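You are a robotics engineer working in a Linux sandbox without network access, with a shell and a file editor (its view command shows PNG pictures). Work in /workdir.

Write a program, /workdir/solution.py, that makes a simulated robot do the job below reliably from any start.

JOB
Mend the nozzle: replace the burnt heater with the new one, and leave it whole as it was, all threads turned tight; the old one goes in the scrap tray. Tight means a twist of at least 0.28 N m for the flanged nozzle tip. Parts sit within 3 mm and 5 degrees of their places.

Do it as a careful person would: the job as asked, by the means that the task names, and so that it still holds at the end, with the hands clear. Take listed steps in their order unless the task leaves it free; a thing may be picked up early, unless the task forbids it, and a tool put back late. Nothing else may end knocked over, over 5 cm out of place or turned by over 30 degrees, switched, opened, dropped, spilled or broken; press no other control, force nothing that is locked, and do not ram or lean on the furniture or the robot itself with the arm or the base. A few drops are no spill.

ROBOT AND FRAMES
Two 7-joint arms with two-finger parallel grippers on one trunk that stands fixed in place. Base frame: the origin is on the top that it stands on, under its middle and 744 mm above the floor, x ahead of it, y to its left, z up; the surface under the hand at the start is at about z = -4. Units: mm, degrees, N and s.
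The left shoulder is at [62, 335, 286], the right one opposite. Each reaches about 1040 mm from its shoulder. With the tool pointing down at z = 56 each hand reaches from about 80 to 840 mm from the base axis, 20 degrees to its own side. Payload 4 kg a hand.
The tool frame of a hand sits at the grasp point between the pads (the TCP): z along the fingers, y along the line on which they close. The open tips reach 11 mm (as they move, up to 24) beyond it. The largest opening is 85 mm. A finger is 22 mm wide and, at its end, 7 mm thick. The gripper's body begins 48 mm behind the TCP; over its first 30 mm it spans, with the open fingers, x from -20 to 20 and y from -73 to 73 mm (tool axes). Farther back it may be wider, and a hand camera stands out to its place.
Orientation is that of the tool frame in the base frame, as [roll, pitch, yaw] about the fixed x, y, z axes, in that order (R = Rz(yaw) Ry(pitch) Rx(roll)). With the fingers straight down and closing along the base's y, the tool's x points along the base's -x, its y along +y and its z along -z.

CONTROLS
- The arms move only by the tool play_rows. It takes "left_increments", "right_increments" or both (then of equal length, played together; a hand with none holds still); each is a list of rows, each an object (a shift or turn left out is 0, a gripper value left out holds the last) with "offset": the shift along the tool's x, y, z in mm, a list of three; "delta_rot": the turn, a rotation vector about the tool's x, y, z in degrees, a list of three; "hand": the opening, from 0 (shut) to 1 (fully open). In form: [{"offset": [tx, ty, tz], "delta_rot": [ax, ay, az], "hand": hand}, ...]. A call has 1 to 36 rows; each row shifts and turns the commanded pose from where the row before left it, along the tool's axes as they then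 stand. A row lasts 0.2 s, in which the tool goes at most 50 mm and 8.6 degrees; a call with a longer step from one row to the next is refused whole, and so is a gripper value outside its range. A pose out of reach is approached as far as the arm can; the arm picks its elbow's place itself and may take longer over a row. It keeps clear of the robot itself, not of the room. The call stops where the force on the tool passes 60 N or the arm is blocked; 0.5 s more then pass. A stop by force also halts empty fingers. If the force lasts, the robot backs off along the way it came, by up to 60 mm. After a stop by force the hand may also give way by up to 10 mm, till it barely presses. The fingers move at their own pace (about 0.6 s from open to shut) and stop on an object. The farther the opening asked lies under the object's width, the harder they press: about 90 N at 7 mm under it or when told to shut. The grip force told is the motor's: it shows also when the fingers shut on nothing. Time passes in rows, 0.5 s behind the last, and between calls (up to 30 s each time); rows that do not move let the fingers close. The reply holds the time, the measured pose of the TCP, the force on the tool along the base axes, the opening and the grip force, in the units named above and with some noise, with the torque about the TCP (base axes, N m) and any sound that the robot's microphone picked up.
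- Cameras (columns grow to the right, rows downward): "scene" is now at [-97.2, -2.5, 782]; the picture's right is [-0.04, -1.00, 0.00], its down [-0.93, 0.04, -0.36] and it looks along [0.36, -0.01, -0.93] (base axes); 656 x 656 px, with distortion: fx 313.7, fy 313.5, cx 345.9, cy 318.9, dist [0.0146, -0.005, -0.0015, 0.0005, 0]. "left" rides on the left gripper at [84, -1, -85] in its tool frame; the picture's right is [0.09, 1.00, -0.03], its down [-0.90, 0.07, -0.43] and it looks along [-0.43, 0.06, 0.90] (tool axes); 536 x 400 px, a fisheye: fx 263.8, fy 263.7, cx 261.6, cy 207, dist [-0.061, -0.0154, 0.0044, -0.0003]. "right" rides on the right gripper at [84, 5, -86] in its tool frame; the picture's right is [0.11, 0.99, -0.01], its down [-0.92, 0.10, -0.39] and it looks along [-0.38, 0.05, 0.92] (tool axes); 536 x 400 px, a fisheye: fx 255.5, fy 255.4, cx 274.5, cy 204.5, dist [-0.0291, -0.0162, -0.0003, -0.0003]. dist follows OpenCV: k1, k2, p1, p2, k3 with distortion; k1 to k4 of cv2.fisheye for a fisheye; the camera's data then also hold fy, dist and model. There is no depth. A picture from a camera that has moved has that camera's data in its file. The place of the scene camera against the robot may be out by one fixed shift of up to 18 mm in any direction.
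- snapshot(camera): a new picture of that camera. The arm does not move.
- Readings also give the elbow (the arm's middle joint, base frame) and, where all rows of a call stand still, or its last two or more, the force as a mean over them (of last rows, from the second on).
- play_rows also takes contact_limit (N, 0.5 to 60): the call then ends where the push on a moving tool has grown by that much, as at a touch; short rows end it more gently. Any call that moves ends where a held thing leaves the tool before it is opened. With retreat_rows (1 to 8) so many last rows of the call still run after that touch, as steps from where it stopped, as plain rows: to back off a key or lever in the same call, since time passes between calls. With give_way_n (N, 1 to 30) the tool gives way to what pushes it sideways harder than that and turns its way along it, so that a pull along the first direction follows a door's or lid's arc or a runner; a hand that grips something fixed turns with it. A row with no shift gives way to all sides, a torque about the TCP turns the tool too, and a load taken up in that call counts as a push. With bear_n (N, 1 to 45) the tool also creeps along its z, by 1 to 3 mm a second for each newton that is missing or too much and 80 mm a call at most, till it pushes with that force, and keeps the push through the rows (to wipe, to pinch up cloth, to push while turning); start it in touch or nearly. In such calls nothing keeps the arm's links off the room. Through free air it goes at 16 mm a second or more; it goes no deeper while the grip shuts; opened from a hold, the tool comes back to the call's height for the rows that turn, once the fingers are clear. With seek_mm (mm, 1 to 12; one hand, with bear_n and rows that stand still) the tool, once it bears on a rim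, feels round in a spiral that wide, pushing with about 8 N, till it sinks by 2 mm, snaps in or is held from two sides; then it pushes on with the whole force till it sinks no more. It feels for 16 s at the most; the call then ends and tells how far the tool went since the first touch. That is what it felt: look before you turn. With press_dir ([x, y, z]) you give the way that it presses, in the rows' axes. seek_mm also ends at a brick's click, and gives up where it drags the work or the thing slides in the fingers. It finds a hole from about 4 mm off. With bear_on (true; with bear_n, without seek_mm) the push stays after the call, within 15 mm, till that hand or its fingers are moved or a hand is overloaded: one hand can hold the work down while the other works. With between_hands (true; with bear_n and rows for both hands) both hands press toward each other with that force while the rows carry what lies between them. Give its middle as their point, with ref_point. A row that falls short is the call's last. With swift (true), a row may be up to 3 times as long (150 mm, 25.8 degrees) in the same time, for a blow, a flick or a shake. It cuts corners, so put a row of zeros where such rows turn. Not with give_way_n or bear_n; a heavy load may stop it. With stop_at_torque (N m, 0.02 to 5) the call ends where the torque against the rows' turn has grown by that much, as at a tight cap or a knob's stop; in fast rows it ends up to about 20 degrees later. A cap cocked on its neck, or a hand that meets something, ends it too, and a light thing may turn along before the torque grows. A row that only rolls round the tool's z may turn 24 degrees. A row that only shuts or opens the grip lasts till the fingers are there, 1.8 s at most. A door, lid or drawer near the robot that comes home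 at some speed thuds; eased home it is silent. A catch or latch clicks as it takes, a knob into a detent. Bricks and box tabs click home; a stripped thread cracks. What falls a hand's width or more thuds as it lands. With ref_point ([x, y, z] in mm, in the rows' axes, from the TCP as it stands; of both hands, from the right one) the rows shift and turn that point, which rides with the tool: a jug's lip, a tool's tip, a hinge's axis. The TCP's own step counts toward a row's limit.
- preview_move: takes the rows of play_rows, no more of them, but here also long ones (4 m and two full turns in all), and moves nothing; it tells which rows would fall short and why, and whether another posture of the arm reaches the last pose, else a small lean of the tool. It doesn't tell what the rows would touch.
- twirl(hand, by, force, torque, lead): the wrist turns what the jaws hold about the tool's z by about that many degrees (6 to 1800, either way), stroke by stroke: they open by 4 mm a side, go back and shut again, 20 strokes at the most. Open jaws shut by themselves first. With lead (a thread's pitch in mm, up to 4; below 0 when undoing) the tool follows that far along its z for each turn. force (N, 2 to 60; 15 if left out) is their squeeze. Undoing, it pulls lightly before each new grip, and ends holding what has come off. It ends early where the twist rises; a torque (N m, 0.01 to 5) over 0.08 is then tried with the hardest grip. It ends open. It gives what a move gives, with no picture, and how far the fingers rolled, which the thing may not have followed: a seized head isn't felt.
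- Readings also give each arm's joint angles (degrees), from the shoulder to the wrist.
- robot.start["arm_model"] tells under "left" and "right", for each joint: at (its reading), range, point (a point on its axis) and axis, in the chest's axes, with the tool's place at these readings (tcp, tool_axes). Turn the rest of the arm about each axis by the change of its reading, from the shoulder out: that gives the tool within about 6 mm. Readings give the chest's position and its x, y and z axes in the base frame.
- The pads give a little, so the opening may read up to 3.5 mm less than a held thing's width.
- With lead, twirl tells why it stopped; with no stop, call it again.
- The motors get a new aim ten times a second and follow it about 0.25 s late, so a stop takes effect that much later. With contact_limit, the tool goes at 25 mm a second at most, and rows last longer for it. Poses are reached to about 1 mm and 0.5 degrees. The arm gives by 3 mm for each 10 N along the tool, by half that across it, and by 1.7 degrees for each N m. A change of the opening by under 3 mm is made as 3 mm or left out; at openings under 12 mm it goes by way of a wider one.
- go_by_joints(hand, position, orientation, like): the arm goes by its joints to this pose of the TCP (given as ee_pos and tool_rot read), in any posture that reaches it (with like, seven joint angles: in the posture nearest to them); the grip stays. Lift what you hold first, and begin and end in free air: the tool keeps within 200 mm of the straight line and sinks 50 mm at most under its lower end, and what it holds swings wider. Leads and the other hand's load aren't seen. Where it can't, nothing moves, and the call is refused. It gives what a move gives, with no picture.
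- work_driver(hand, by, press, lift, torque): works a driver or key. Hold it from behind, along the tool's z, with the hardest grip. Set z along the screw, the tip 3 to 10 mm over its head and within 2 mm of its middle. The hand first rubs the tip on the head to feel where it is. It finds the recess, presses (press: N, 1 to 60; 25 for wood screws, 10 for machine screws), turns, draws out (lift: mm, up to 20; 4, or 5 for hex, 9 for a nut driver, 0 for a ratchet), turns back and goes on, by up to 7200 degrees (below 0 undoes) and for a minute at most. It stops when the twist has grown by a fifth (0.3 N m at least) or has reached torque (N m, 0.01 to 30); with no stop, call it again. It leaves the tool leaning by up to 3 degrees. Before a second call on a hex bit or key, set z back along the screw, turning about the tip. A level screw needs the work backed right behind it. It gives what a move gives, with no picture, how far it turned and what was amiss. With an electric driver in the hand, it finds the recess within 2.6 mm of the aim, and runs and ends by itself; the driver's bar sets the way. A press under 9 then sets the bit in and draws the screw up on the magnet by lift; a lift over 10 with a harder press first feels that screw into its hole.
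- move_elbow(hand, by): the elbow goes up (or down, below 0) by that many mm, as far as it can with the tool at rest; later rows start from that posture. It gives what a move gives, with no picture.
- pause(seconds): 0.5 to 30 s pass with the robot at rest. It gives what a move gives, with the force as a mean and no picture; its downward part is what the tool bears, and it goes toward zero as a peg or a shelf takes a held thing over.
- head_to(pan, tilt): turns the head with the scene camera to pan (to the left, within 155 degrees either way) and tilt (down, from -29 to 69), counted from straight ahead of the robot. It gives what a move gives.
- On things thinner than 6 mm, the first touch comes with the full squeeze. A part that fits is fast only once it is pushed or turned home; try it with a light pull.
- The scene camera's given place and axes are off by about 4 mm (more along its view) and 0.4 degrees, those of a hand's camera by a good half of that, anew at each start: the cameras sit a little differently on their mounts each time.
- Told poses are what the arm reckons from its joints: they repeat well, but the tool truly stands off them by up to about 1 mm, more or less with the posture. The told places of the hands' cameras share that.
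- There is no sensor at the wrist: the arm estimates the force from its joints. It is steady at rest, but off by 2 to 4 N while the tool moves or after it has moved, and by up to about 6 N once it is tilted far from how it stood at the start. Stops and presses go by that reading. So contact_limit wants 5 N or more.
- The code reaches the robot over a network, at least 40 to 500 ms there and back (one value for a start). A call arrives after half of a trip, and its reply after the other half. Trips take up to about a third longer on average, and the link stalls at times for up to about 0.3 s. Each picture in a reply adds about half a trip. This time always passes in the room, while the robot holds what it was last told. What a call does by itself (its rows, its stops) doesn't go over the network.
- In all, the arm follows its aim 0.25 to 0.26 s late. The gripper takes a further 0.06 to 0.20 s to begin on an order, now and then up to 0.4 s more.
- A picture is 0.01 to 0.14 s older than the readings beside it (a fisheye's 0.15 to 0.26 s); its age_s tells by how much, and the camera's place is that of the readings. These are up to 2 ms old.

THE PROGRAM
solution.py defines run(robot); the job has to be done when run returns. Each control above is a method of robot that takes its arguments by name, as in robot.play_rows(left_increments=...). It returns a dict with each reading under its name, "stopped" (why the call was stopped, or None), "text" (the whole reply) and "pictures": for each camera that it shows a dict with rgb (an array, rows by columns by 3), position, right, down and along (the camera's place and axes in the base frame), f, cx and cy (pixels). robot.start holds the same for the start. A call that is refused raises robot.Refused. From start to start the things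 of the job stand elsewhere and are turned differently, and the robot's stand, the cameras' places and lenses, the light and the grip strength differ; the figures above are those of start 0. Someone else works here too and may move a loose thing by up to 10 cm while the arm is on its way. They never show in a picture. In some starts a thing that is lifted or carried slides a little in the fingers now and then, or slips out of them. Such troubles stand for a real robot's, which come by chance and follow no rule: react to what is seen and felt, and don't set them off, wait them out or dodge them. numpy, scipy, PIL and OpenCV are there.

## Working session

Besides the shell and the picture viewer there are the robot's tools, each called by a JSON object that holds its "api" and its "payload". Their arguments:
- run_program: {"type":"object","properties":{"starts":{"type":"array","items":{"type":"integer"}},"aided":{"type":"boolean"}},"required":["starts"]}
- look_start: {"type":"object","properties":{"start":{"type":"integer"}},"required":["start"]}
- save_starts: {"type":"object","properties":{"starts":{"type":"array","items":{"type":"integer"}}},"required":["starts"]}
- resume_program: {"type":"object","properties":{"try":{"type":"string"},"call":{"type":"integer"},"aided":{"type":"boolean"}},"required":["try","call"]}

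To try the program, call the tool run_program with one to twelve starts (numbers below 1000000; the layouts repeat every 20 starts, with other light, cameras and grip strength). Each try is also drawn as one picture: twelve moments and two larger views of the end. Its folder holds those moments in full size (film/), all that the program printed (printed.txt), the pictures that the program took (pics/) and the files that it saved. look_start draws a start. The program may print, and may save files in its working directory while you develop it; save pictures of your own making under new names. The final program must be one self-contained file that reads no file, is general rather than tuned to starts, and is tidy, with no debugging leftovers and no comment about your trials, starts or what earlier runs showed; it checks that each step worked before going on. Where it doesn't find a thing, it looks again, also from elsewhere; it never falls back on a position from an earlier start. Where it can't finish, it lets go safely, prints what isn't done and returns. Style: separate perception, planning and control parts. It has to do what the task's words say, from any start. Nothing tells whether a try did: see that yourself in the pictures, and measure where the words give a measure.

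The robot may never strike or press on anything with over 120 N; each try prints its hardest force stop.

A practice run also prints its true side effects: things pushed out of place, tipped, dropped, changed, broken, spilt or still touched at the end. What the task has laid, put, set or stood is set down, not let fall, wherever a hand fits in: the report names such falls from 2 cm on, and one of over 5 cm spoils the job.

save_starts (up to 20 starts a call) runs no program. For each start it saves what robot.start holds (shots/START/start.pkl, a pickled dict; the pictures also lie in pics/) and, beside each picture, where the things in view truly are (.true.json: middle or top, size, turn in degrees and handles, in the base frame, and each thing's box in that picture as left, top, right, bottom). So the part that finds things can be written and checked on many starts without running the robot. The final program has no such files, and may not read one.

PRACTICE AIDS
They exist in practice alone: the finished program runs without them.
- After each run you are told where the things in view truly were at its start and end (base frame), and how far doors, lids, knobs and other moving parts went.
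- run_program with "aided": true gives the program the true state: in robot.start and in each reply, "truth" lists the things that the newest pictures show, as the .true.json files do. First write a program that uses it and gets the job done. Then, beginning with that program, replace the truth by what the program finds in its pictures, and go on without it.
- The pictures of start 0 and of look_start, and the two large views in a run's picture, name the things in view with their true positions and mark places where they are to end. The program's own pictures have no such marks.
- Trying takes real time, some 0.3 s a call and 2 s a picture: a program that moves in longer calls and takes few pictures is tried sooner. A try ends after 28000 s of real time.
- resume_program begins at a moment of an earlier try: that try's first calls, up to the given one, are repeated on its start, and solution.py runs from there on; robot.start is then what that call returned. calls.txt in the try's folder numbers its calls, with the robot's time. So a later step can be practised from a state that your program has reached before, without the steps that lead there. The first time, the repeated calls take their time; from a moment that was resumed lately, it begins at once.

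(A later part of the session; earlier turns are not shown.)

View /workdir/v/m2.png

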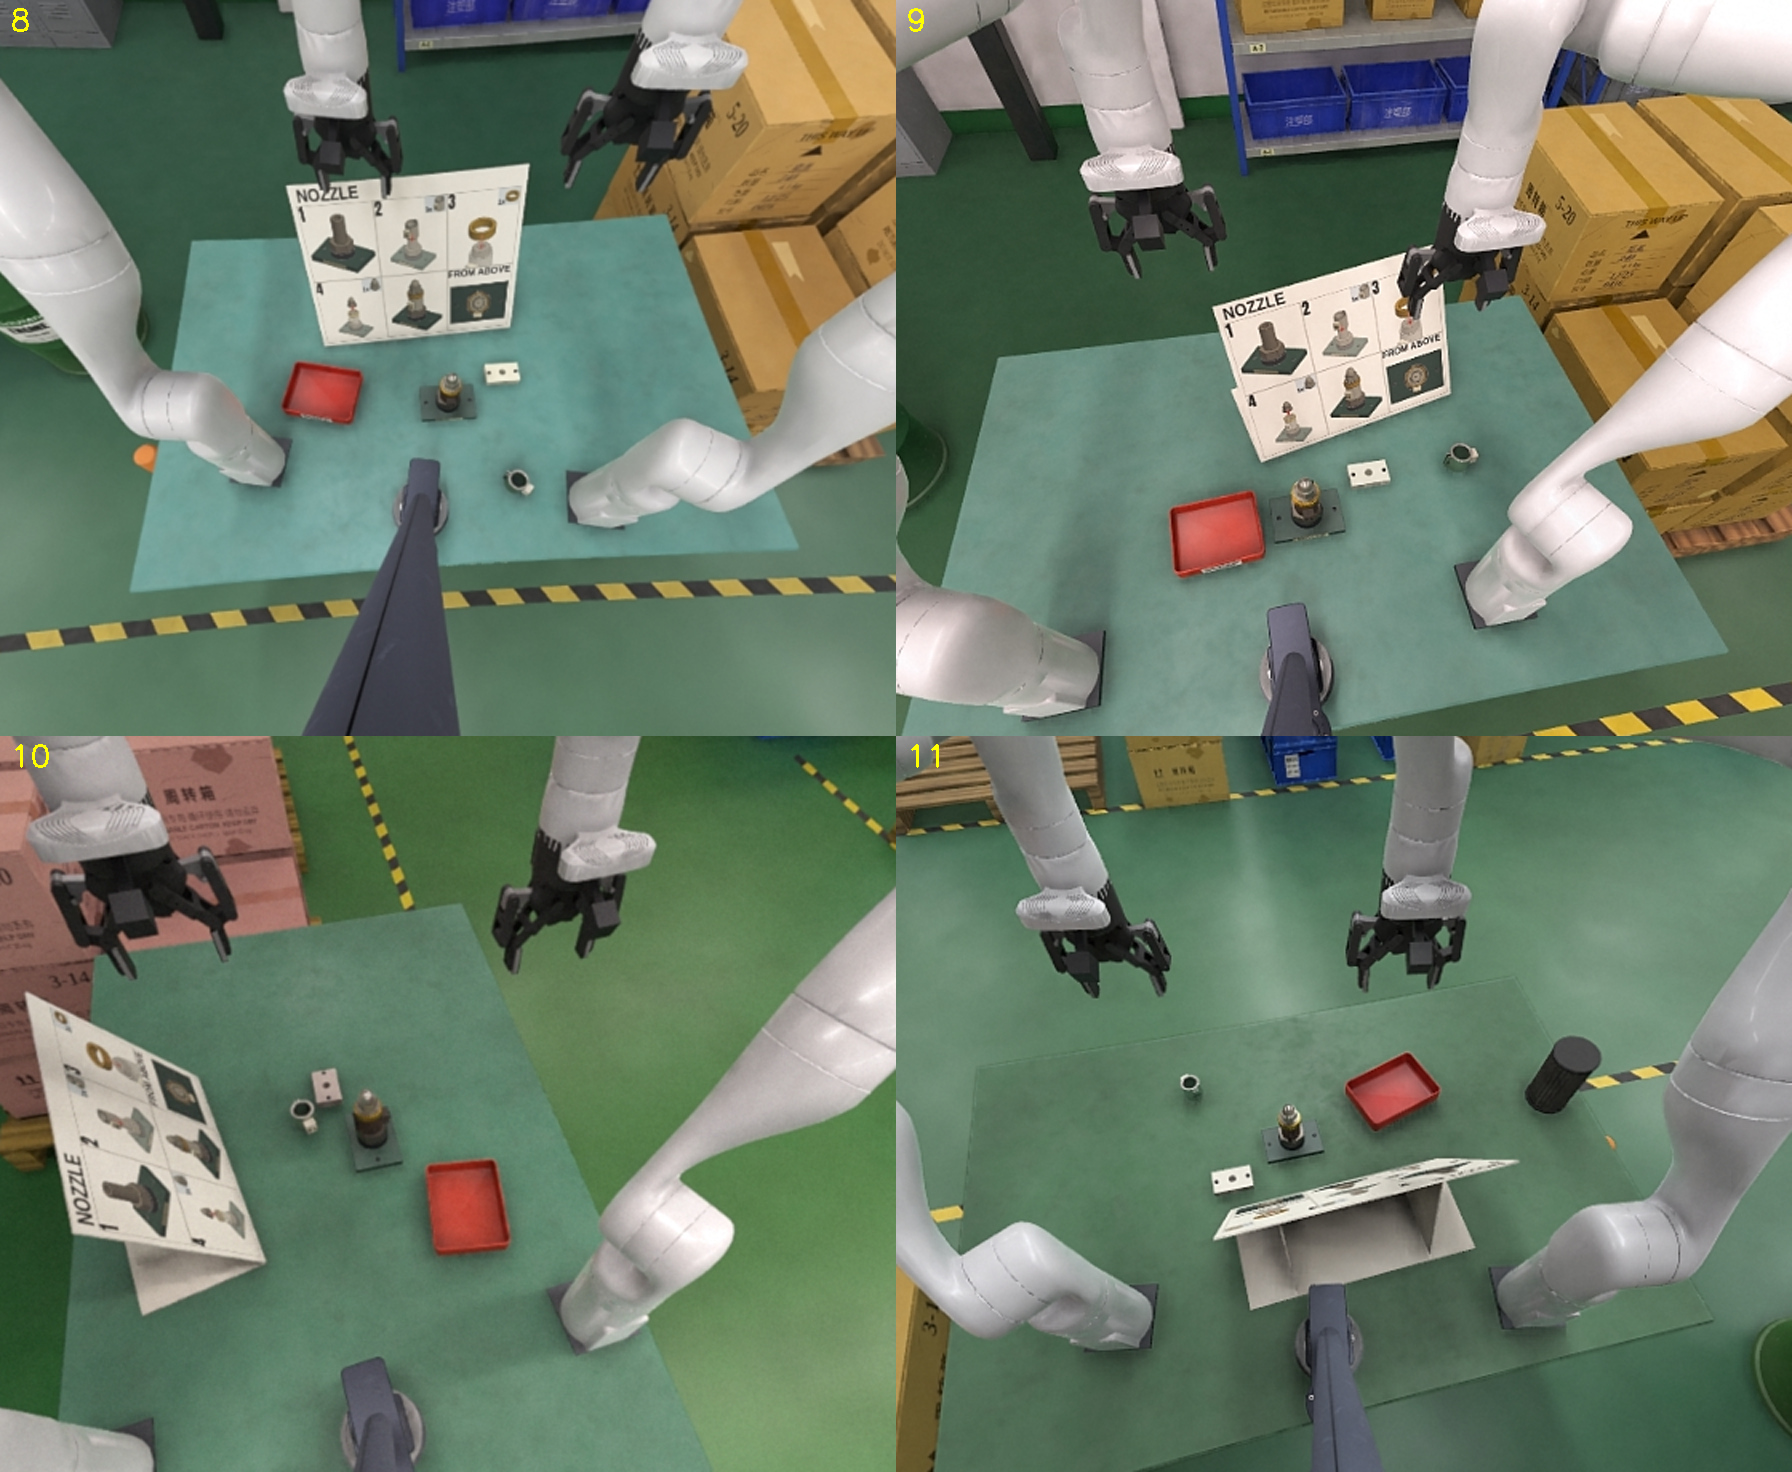

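View /workdir/v/m3.png

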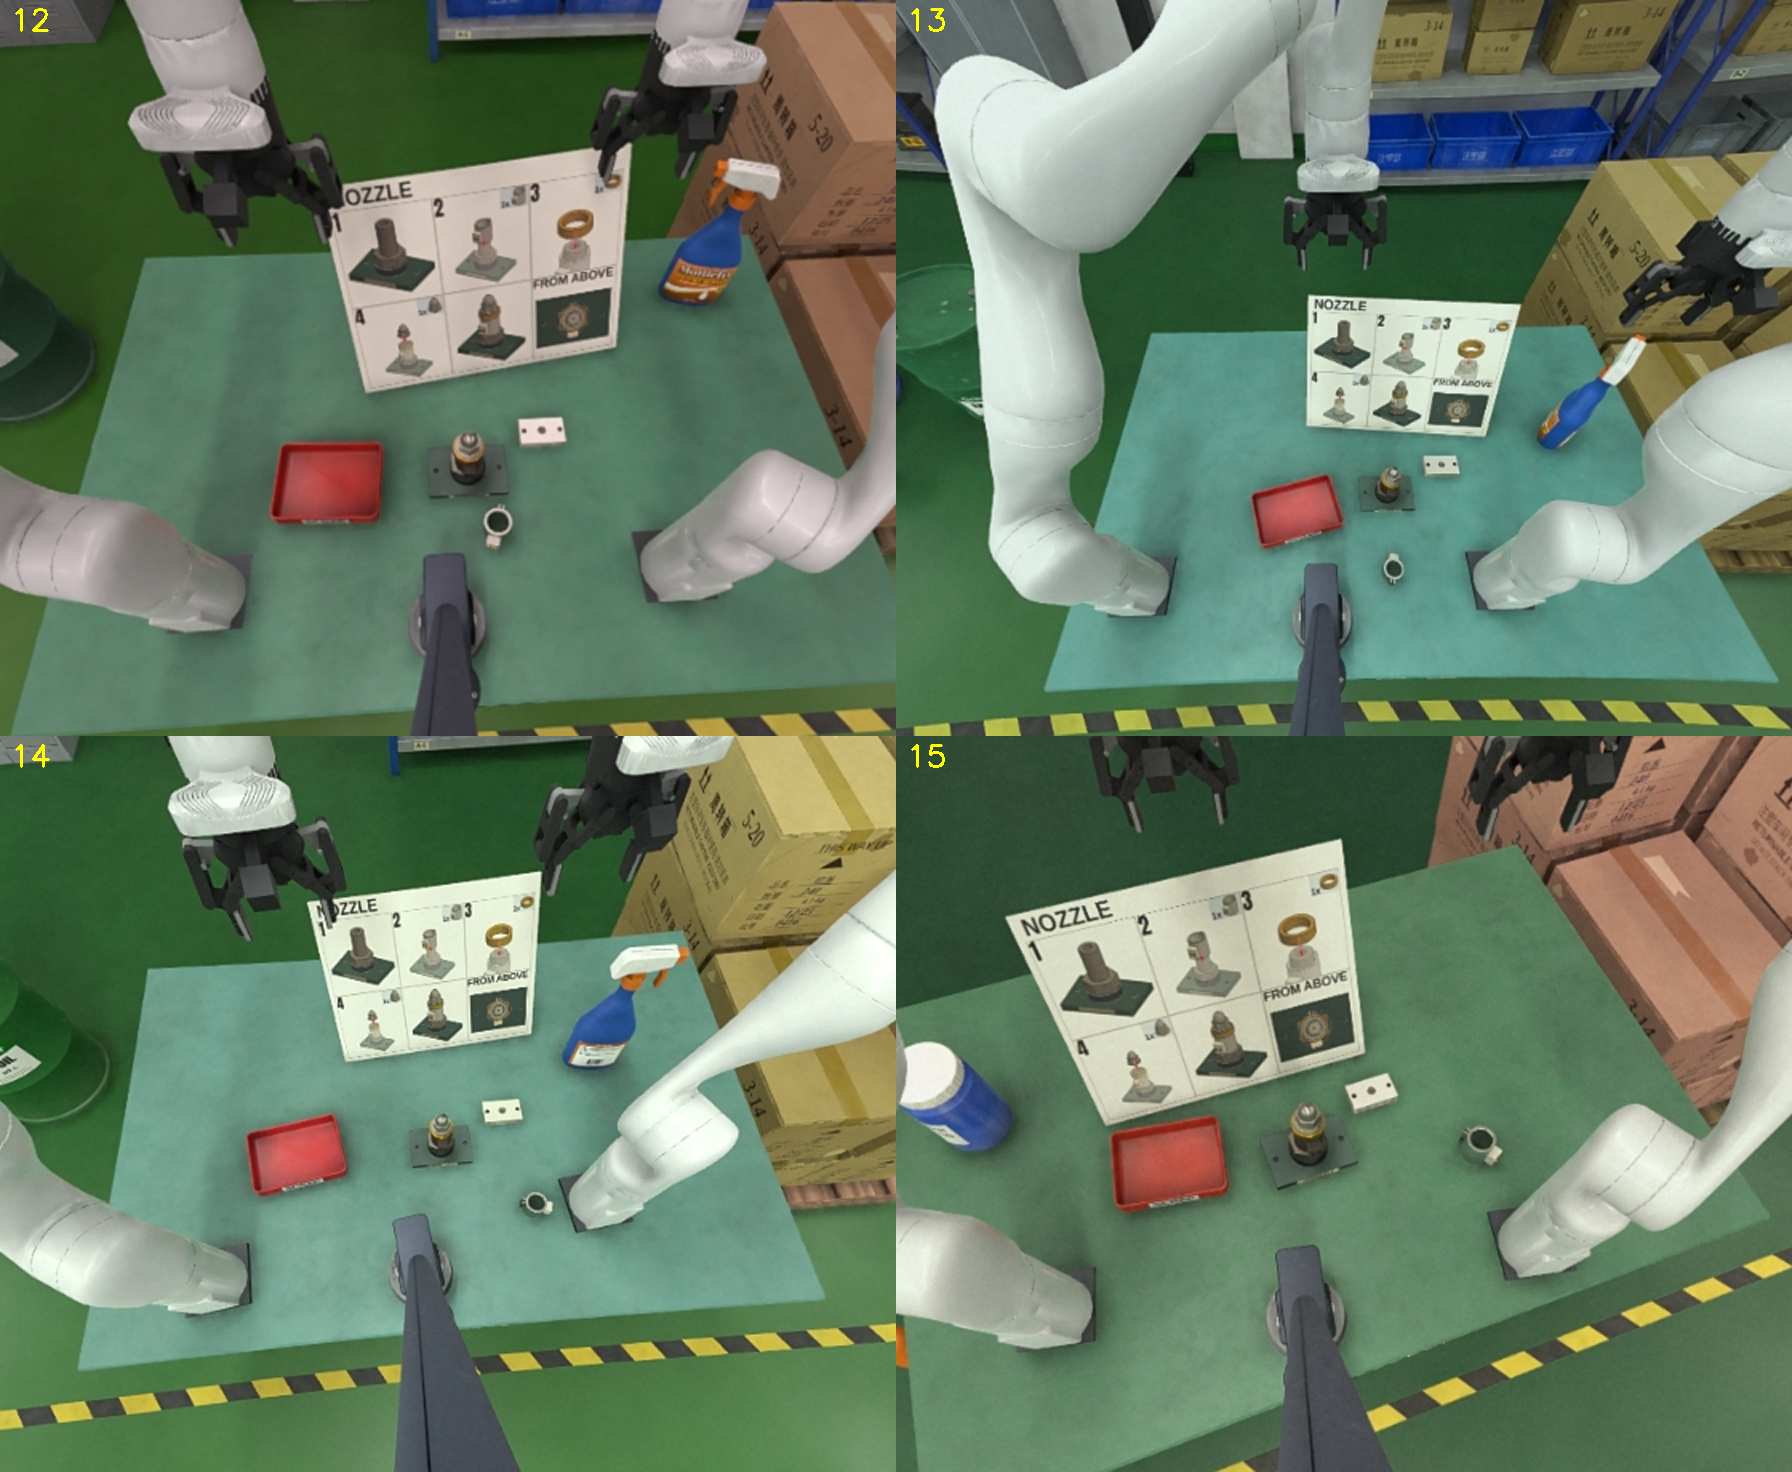

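View /workdir/v/m4.png

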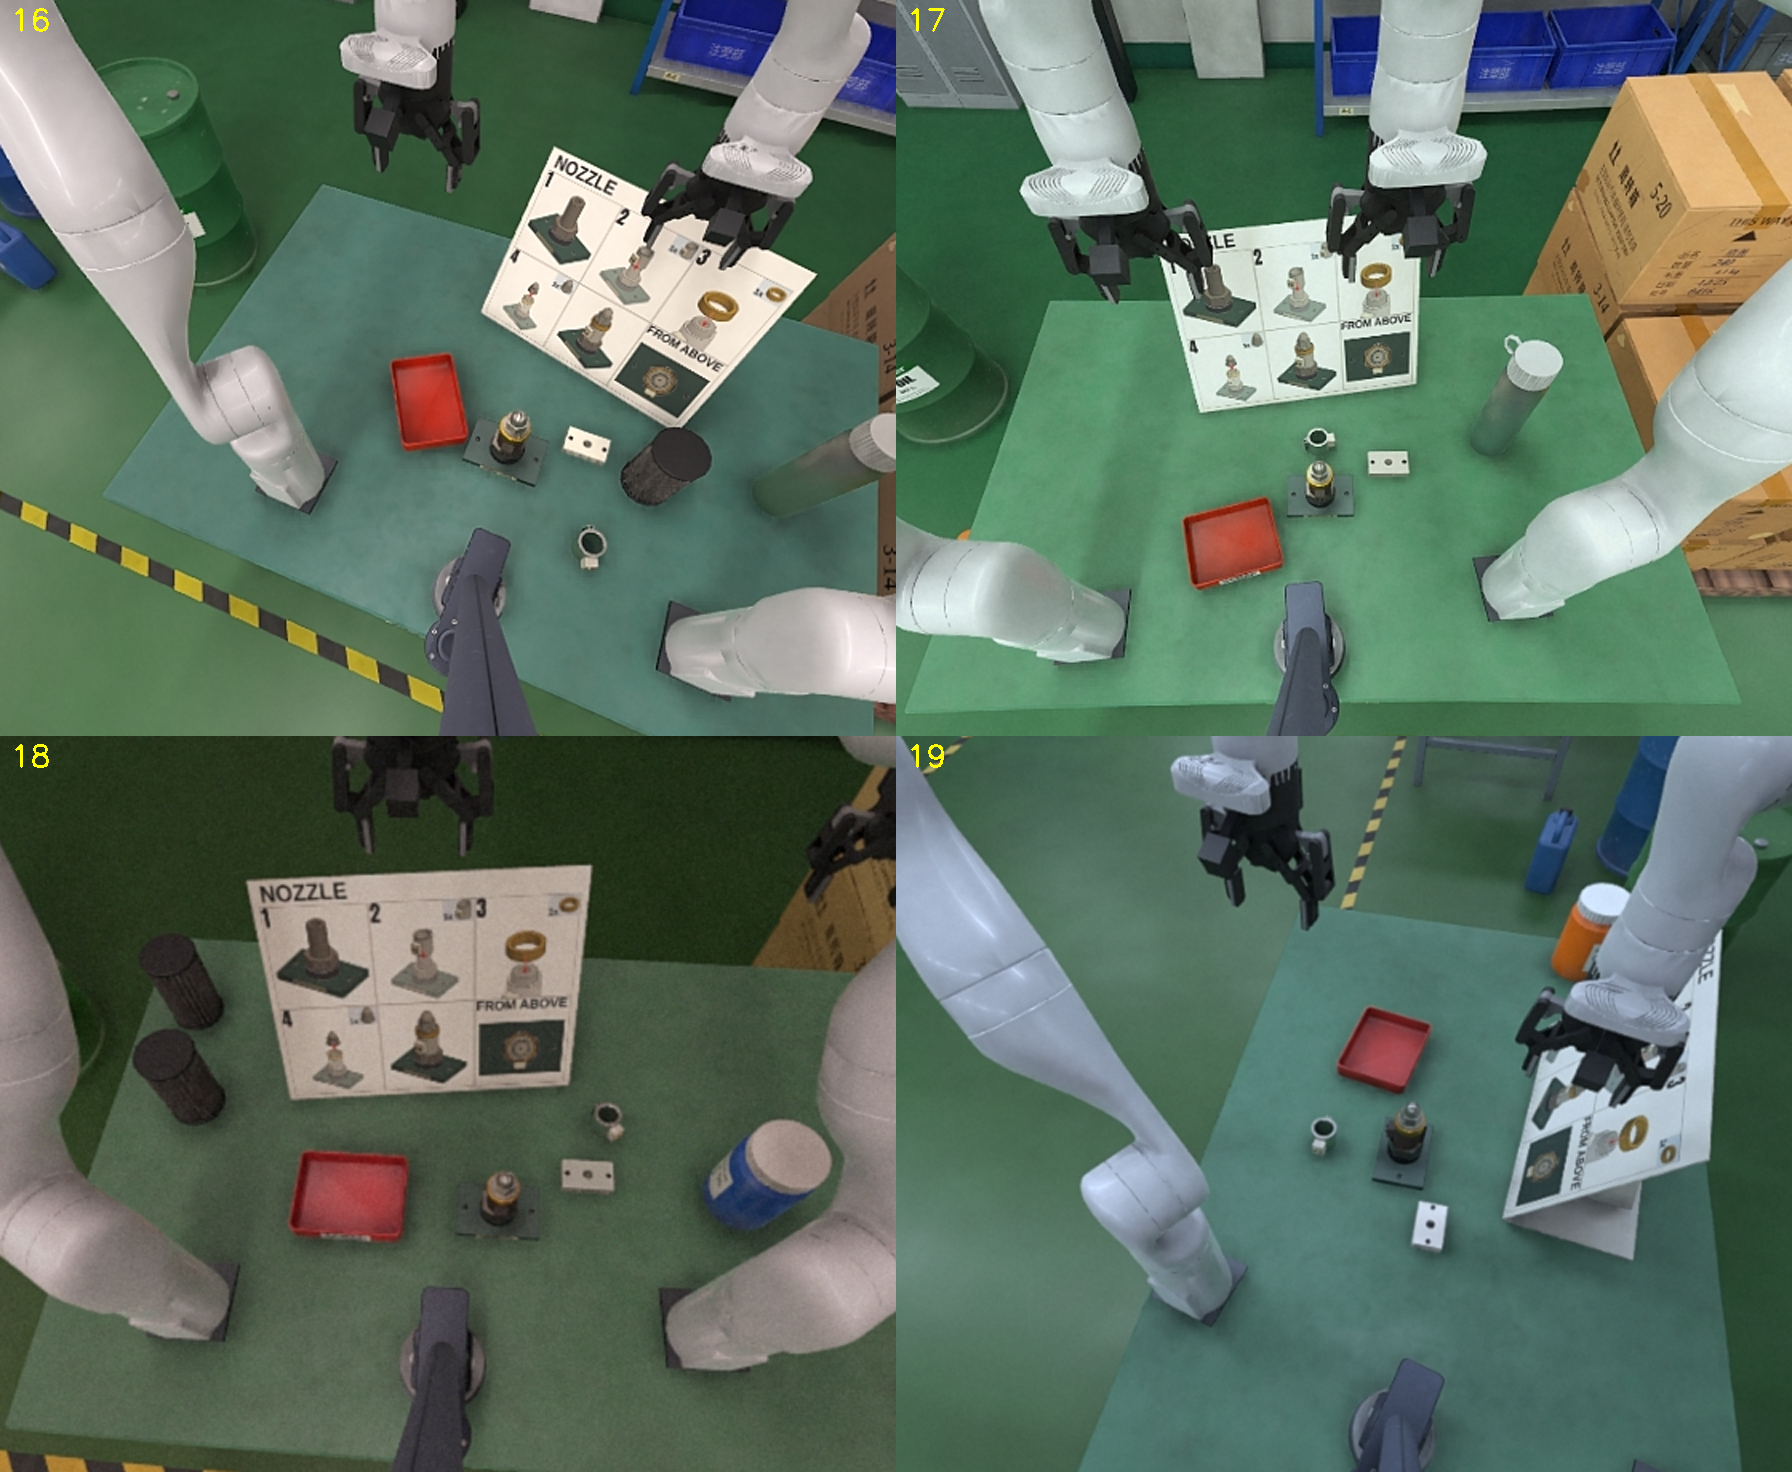

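```bash
cd /workdir; mkdir -p dev; cat > dev/base.py <<'EOF'
import numpy as np, cv2, pickle
from scipy.spatial.transform import Rotation as Rot

def rpy(v): return Rot.from_euler('xyz', v, degrees=True).as_matrix()
def down(yaw):
    """tool pointing down, tool x (camera side) toward azimuth yaw"""
    a=np.radians(yaw); x=np.array([np.cos(a),np.sin(a),0]); z=np.array([0,0,-1.])
    return np.column_stack([x,np.cross(z,x),z])
class Arm:
    def __init__(s, robot, side):
        s.r=robot; s.side=side; s.last=robot.start; s.sync()
    def sync(s):
        s.p=np.array(s.last[s.side+'_ee_pos'],float); s.R=rpy(s.last[s.side+'_tool_rot'])
    def g(s,k): return s.last[s.side+'_'+k]
    def log(s,tag):
        l=s.last
        extra=[x for x in l['text'].split('\n') if not x.startswith(('left_','right_','chest','head','t:'))]
        print(tag,'t',l['t'],'p',s.g('ee_pos'),'r',s.g('tool_rot'),'F',s.g('ft_force'),'T',s.g('ft_torque'),'w',s.g('gripper_width'),'g',s.g('grip_force'),'q',s.g('joint angles'),'stop',l['stopped'],extra)
    def rows(s,p,R,step=40,astep=8,hand=None):
        p=np.array(p,float)
        rv=Rot.from_matrix(s.R.T@R).as_rotvec()
        n=int(max(1,np.ceil(np.linalg.norm(p-s.p)/step),np.ceil(np.degrees(np.linalg.norm(rv))/astep)))
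        out=[];Rc=s.R.copy();d=(p-s.p)/n
        for i in range(n):
            row={'offset':(Rc.T@d).tolist(),'delta_rot':np.degrees(rv/n).tolist()}
            if hand is not None: row['hand']=hand
            out.append(row); Rc=Rc@Rot.from_rotvec(rv/n).as_matrix()
        return out
    def play(s,rows,**kw):
        for i in range(0,len(rows),36):
            s.last=s.r.play_rows(**{s.side+'_increments':rows[i:i+36]},**kw)
            if s.last['stopped']: break
        s.sync()
        return s.last
    def go(s,p,R=None,step=40,astep=8,hand=None,tag='go',**kw):
        R=s.R if R is None else R
        s.play(s.rows(p,R,step,astep,hand),**kw); s.log(tag+str(np.round(p,1).tolist())); return s.last
    def grip(s,w,tag='grip'):
        s.play([{'hand':w/85}]); s.log(tag); return s.last
    def call(s,name,**kw):
        s.last=getattr(s.r,name)(**kw); s.sync(); s.log(name+str(kw)); return s.last
def truth(rep,name):
    for t in rep['truth'] if isinstance(rep['truth'],list) else rep['truth']['things']:
        if t['name']==name: return t
EOF
cat > dev/e1.py <<'EOF'
def run(robot):
    print(robot.start['truth'])
    a=Arm(robot,'right')
    tip=truth(robot.start,'flanged nozzle tip'); c=np.array(tip['centre']); top=tip['foot_top_z'][1]
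    nh=np.array(truth(robot.start,'new heater')['centre'])
    a.go([c[0],c[1]-60,330],down(180))
    print(a.last.keys(), a.last['pictures'].keys())
    print(a.last['text'])
    for yaw in (180,225,270):
        a.go([c[0],c[1],top+100],down(yaw))
        robot.snapshot(camera='right')
        a.go([c[0],c[1],top+30],down(yaw))
        r=robot.snapshot(camera='right')
        a.go([c[0],c[1],top-20],down(yaw))
        r=robot.snapshot(camera='right')
        a.go([c[0],c[1],top+100],down(yaw))
    print(r['text'], r.keys())
    a.go([nh[0]+40,nh[1],230],down(330))
    a.go([nh[0],nh[1],100],down(350))
    robot.snapshot(camera='right')
    a.go([nh[0],nh[1],50],down(350))
    robot.snapshot(camera='right')
    a.go([nh[0],nh[1],200],down(350))
EOF
cat dev/base.py dev/e1.py > solution.py
```

```text
(no output)
```

{"api": "run_program", "payload": {"starts": [0], "aided": true}}

```text
start 0: the program ran to its end; ended at 33 s after 28 calls; force stops 0; side effects: none; picture: runs/002_start0/film.png
truly, at the start (base frame, mm): new heater middle [2.0, -138.0, 16.0], turned -20.0 degrees; retaining collar middle [210.0, -49.0, 85.0], turned -85.0 degrees; flanged nozzle tip middle [210.0, -49.0, 104.0], turned 79.0 degrees; burnt heater middle [208.0, -49.0, 59.0], turned -85.0 degrees; scrap tray top [199.0, 145.0, 0.0], turned -87.0 degrees; leaflet middle [518.0, -66.0, 137.0], turned -74.0 degrees
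truly, at the end (base frame, mm): new heater middle [2.0, -138.0, 16.0], turned -20.0 degrees; retaining collar middle [210.0, -49.0, 85.0], turned -85.0 degrees; flanged nozzle tip middle [210.0, -49.0, 104.0], turned 79.0 degrees; burnt heater middle [208.0, -49.0, 59.0], turned -85.0 degrees; scrap tray top [199.0, 145.0, 0.0], turned -87.0 degrees; leaflet middle [518.0, -66.0, 137.0], turned -74.0 degrees; scrap tray middle [199.0, 145.0, 11.0], turned -87.0 degrees
-50.1, 228.5] r [179.6, 0.0, -135.3] F [0.4, -2.3, -0.3] T [0.48, -0.01, -0.05] w 85.2 g 0.1 q [70.5, 6.7, 10.5, 115.2, -1.9, 58.1, 165.6] stop None ["right joints allow a turn about the tool's z of: [350.0, -10.0]"]
go[210.0, -49.0, 227.0] t 19.1 p [209.9, -47.9, 226.0] r [-179.8, 0.0, -89.8] F [0.1, -1.3, -1.0] T [0.35, -0.17, -0.01] w 85.2 g 0.0 q [2.8, 26.0, -80.1, 113.4, 28.7, 64.8, 175.3] stop None ["right joints allow a turn about the tool's z of: [360.0, -50.0]"]
go[210.0, -49.0, 157.0] t 20.8 p [209.0, -49.6, 156.2] r [179.9, -0.3, -89.9] F [-0.9, -0.8, 1.7] T [0.1, -0.25, 0.01] w 85.2 g 0.1 q [8.9, 37.9, -78.6, 120.8, 44.2, 59.7, 159.2] stop None ["right joints allow a turn about the tool's z of: [360.0, -50.0]"]
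go[210.0, -49.0, 107.0] t 22.4 p [210.9, -49.5, 106.9] r [179.8, 0.0, -90.3] F [1.6, -2.0, 1.6] T [0.39, 0.16, 0.05] w 85.2 g 0.1 q [13.9, 41.7, -70.6, 124.9, 52.2, 52.4, 152.9] stop None ["right joints allow a turn about the tool's z of: [360.0, -40.0]"]
go[210.0, -49.0, 227.0] t 24.5 p [209.0, -48.6, 227.6] r [-179.9, 0.1, -89.7] F [-0.1, -1.8, 2.0] T [0.34, -0.11, 0.05] w 85.2 g 0.1 q [2.0, 38.1, -93.5, 113.4, 40.1, 73.8, 160.6] stop None ["right joints allow a turn about the tool's z of: [360.0, -50.0]"]
taken dict_keys(['stopped', 'text', 'taken', 'truth', 'pictures'])
go[42.0, -138.0, 230.0] t 26.9 p [41.4, -138.4, 229.5] r [-179.8, -0.1, -30.1] F [0.7, -0.6, 0.2] T [0.12, -0.11, -0.03] w 85.2 g 0.2 q [30.8, 52.8, -126.3, 130.2, 40.1, 88.4, 157.1] stop None ["right joints allow a turn about the tool's z of: [360.0, -50.0]"]
go[2.0, -138.0, 100.0] t 28.6 p [2.2, -138.4, 100.2] r [179.6, -0.1, -10.3] F [-1.9, -0.5, 2.2] T [0.11, -0.37, -0.06] w 85.2 g 0.0 q [52.9, 61.3, -102.3, 144.6, 62.9, 73.5, 153.1] stop None ["right joints allow a turn about the tool's z of: [360.0, -40.0]"]
go[2.0, -138.0, 50.0] t 31.0 p [1.6, -136.2, 92.3] r [179.9, -0.1, -10.2] F [-1.5, -2.1, 0.2] T [0.37, -0.29, -0.02] w 85.2 g 0.0 q [50.9, 45.0, -86.3, 145.2, 62.5, 52.7, 164.7] stop None ['right hand out of reach, approached as far as the arm can: row 1 (row 1: joint 4 at its end (1 is at the shoulder); short by 18.0 mm and 0.0 degrees)', "right joints allow a turn about the tool's z of: [360.0, -30.0]"]
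go[2.0, -138.0, 200.0] t 32.9 p [2.2, -137.5, 200.0] r [179.9, 0.2, -10.2] F [0.3, -0.3, 0.0] T [0.15, -0.14, -0.12] w 85.2 g 0.0 q [39.0, 48.8, -117.5, 133.2, 42.8, 78.4, 172.1] stop None ["right joints allow a turn about the tool's z of: [360.0, -40.0]"]
```

```bash
cd /workdir; ls runs/* runs/002_start0/pics; head -c 5000 runs/002_start0/printed.txt | tail -c 3700; cat runs/002_start0/calls.txt | cut -c1-150 | head
```

```text
runs/002_start0:
calls.txt
film
film.png
pics
printed.txt
solution.py

runs/002_start0/pics:
000_left.json
000_left.png
000_right.json
000_right.png
000_scene.json
000_scene.png
003_right.json
003_right.png
006_right.json
006_right.png
008_right.json
008_right.png
012_right.json
012_right.png
014_right.json
014_right.png
016_right.json
016_right.png
020_right.json
020_right.png
022_right.json
022_right.png
025_right.json
025_right.png
030_right.json
030_right.png
032_right.json
032_right.png
ue', 'right_gripper_width', 'right_grip_force', 'right_joint angles', 'right_elbow', "right joints allow a turn about the tool's z of", 'chest position', 'chest axes', 'head pan, tilt', 'truth', 'pictures']) dict_keys([])
t: 2.0
left_ee_pos: [456.5, 54.1, 403.0]
left_tool_rot: [-179.9, 0.1, -180.0]
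left_ft_force: [-0.2, 0.1, 0.0]
left_ft_torque: [-0.01, -0.03, 0.02]
left_gripper_width: 85.2
left_grip_force: 0.0
left_joint angles: [27.4, 24.7, -13.3, 57.9, 5.6, 97.8, 141.2]
left_elbow: [217.1, 254.9, 669.1]
right_ee_pos: [210.3, -108.5, 329.8]
right_tool_rot: [179.9, 0.0, 179.8]
right_ft_force: [0.0, -1.4, -0.3]
right_ft_torque: [0.38, -0.13, -0.12]
right_gripper_width: 85.2
right_grip_force: 0.1
right_joint angles: [120.5, -12.8, 53.0, 108.8, 10.3, 79.1, 109.6]
right_elbow: [111.0, -402.0, 697.1]
right joints allow a turn about the tool's z of: [290.0, -120.0]
chest position: [-0.1, -0.1, 285.8]
chest axes: [[1.0, 0.0, 0.0], [0.0, 1.0, 0.0], [0.0, 0.0, 1.0]]
head pan, tilt: [-2.2, 68.8]
go[210.0, -49.0, 227.0] t 3.4 p [209.9, -50.0, 227.1] r [-179.8, -0.1, -179.7] F [0.9, -1.1, 2.0] T [0.29, -0.06, 0.0] w 85.2 g 0.0 q [116.9, 11.0, 65.0, 116.4, -11.6, 59.6, 133.9] stop None ["right joints allow a turn about the tool's z of: [160.0, -50.0]"]
go[210.0, -49.0, 157.0] t 5.1 p [209.9, -48.6, 157.2] r [-179.8, 0.3, 179.9] F [-0.8, 0.0, 1.2] T [0.01, -0.32, -0.05] w 85.2 g 0.2 q [108.0, 20.1, 58.7, 123.7, -22.8, 47.9, 144.7] stop None ["right joints allow a turn about the tool's z of: [120.0, -40.0]"]
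go[210.0, -49.0, 107.0] t 6.7 p [210.3, -49.2, 106.0] r [179.8, -0.1, -180.0] F [-0.4, -1.7, 1.6] T [0.33, -0.25, -0.1] w 85.2 g 0.1 q [99.9, 26.5, 51.2, 128.0, -33.4, 39.5, 155.1] stop None ["right joints allow a turn about the tool's z of: [110.0, -130.0]"]
go[210.0, -49.0, 227.0] t 8.8 p [210.2, -49.1, 227.3] r [179.6, -0.2, 179.9] F [-1.0, -0.3, -0.7] T [0.12, -0.42, 0.06] w 85.2 g 0.1 q [116.8, 10.7, 64.9, 116.7, -11.7, 59.1, 133.6] stop None ["right joints allow a turn about the tool's z of: [160.0, -50.0]"]
go[210.0, -49.0, 227.0] t 10.8 p [209.9, -49.3, 227.3] r [-179.6, 0.1, -134.7] F [-0.5, -1.6, 1.1] T [0.23, -0.25, -0.05] w 85.2 g 0.1 q [109.0, 8.9, 53.9, 116.3, -7.9, 58.6, 173.9] stop None ["right joints allow a turn about the tool's z of: [200.0, 0.0]"]
go[210.0, -49.0, 157.0] t 12.5 p [209.7, -48.6, 157.0] r [-180.0, -0.1, -135.3] F [-0.1, -1.1, 0.7] T [0.24, -0.2, -0.1] w 85.2 g 0.7 q [86.5, 14.8, 30.1, 123.1, -10.6, 44.6, 175.1] stop None ["right joints allow a turn about the tool's z of: [240.0, 0.0]"]
go[210.0, -49.0, 107.0] t 14.1 p [209.7, -48.8, 106.0] r [-179.9, -0.1, -134.7] F [-0.7, -1.6, 2.0] T [0.29, -0.13, -0.06] w 85.2 g 0.0 q [76.7, 21.0, 18.9, 126.9, -11.8, 33.9, 176.1] stop None ["right joints allow a turn about the tool's z of: [230.0, -90.0]"]
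go[210.0, -49.0, 227.0] t 16.2 p [210.7, -50.1, 228.5] r [179.6, 0.0, -135.3] F [0.4, -2.3, -0.3] T [0.48, -0.01, -0.05] w 85.2 g 0.1 q [70.5, 6.7, 10.5, 115.2, -1.9, 58.1, 165.6] stop None ["right joints allow a turn about the tool's z of: [350.0, -10.0]"]
go[210.0, -49.0, 227.0] t 19.1 p [209.9, -47.9, 226.0] r [-179.8, 0.0, -89.8] F [0.1, -1.3, -1.0] T [0.35, -0.17, -0.01] w 85.2 g 0.0 q [2.8, 26.0, -80.1, 113.4, 28.7, 64.8, 175.3] stop None ["right joints allow a turn about the tool's z of: [360.0, -50.0]"]
go[210.0, -49.0, 157.0] t 20.8 p [209.0, -49.6, 156.2] r [179.9, -0.3, -89.9] F [-0.9, -0.8, 1.7] T [0.1, -0.25, 0.01] w 85.2 g 0.1 q [8.9, 37.9, -78.6, 120.8, 44.2, 59.7, 159.2] stop None ["right joints allow a turn about the tool's z of: [360.0, -50.0]"]
go[210.0, -49.0, 107.0] t 22.4 p [210.9, -49.5, 106.9] r [179.8, 0.0, -90.3] F [1.6, -2.0, 1.6] T [0.39, 0.11 2.0 s play_rows
2 3.4 s play_rows
3 3.7 s snapshot
4 5.1 s play_rows
5 5.4 s snapshot
6 6.7 s play_rows
7 7.0 s snapshot
8 8.8 s play_rows
9 10.8 s play_rows
10 11.1 s snapshot
```

View /workdir/runs/002_start0/film.png

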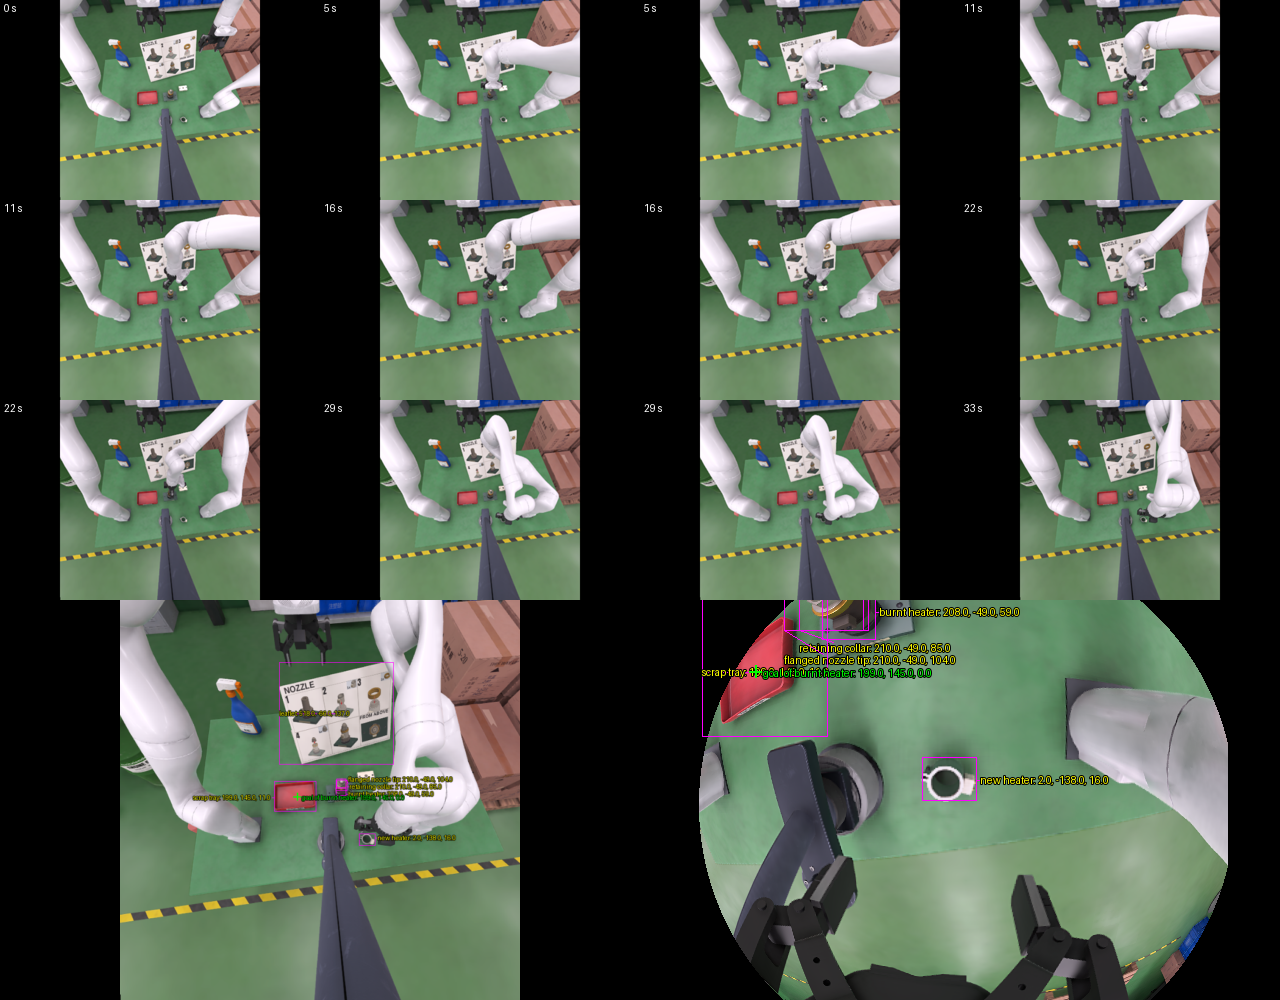

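```bash
cd /workdir; cat > dev/mont.py <<'EOF'
import sys,cv2,numpy as np,glob
# mont.py out cols scale [crop x0,y0,x1,y1 or -] files...
out,cols,sc,crop=sys.argv[1],int(sys.argv[2]),float(sys.argv[3]),sys.argv[4]
ims=[]
for f in sys.argv[5:]:
    im=cv2.imread(f)
    if crop!='-':
        x0,y0,x1,y1=map(int,crop.split(',')); im=im[y0:y1,x0:x1]
    im=cv2.resize(im,None,fx=sc,fy=sc,interpolation=cv2.INTER_CUBIC if sc>1 else cv2.INTER_AREA)
    p=f.split('/'); lab=(p[1][-9:] if len(p)>2 else '')+' '+p[-1][:-4]
    cv2.putText(im,lab,(4,14),0,0.45,(0,255,255),1); ims.append(im)
H=max(i.shape[0] for i in ims);W=max(i.shape[1] for i in ims)
ims=[cv2.copyMakeBorder(i,0,H-i.shape[0],0,W-i.shape[1],0) for i in ims]
while len(ims)%cols: ims.append(np.zeros_like(ims[0]))
cv2.imwrite(out,np.vstack([np.hstack(ims[i:i+cols]) for i in range(0,len(ims),cols)]))
EOF
P=runs/002_start0/pics; python3 dev/mont.py v/a.png 3 2.2 140,60,400,330 $P/003_right.png $P/006_right.png $P/008_right.png $P/014_right.png $P/022_right.png $P/025_right.png
```

```text
(no output)
```

View /workdir/v/a.png

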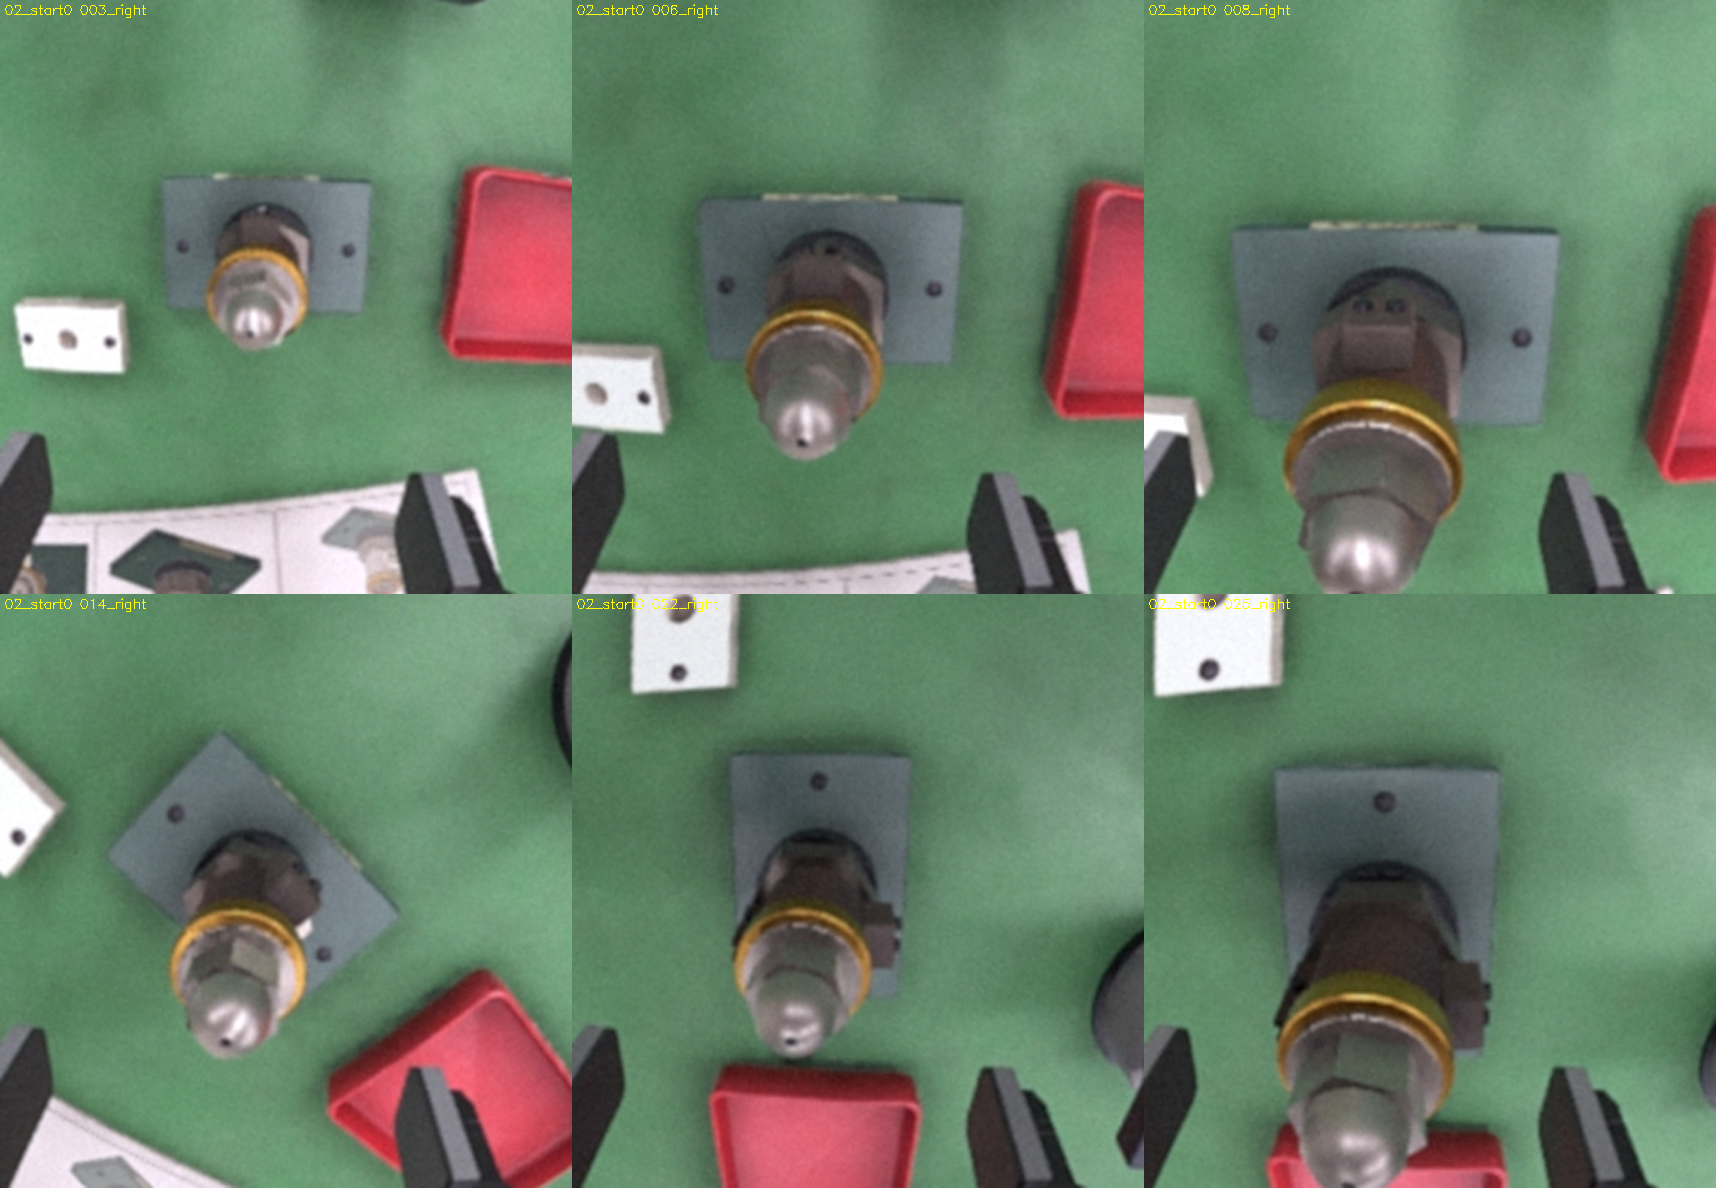

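```bash
cd /workdir; cat > dev/e2.py <<'EOF'
def look_R(yaw,tilt):
    return down(yaw)@Rot.from_euler('y',-tilt,degrees=True).as_matrix()
def run(robot):
    a=Arm(robot,'right')
    pic=robot.start['pictures']['right']
    cam_t=a.R.T@(pic['position']-a.p); al=a.R.T@pic['along']
    def look(target,yaw,tilt,dist):
        R=look_R(yaw,tilt); cp=np.array(target)-R@al*dist
        a.go(cp-R@cam_t,R); robot.snapshot(camera='right')
    tip=truth(robot.start,'flanged nozzle tip'); c=np.array(tip['centre']); top=tip['foot_top_z'][1]
    nh=np.array(truth(robot.start,'new heater')['centre'])
    lf=truth(robot.start,'leaflet')
    a.go([c[0]+50,c[1]-150,340],down(200))
    a.go([nh[0],nh[1],200],down(200))
    for yaw in (180,225,270):
        a.go([nh[0],nh[1],60],down(yaw)); robot.snapshot(camera='right')
    a.go([nh[0],nh[1],200],down(200))
    look(nh,180,35,150)
    a.go([nh[0],nh[1],200],down(200))
    a.go([c[0]+20,c[1]-150,230],down(270))
    look([c[0],c[1],70],270,45,190)
    a.go([c[0]+20,c[1]-150,230],down(270))
    a.go([c[0]+50,c[1]-120,60],down(240)); robot.snapshot(camera='right')
    a.go([c[0]+20,c[1]-150,230],down(190))
    L=np.array(lf['centre']); ya=np.radians(lf['yaw']); u=np.array([np.cos(ya),np.sin(ya),0])
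    n=np.array([-u[1],u[0],0])
    for s in (-100,0,120):
        look(L+u*s+[0,0,50]+n*20,lf['yaw']-90+360,30,200)
        look(L+u*s+[0,0,-60]-n*50,lf['yaw']-90+360,15,200)
    a.go([c[0]+20,c[1]-150,300],down(190))
EOF
cat dev/base.py dev/e2.py > solution.py
```

```text
(no output)
```

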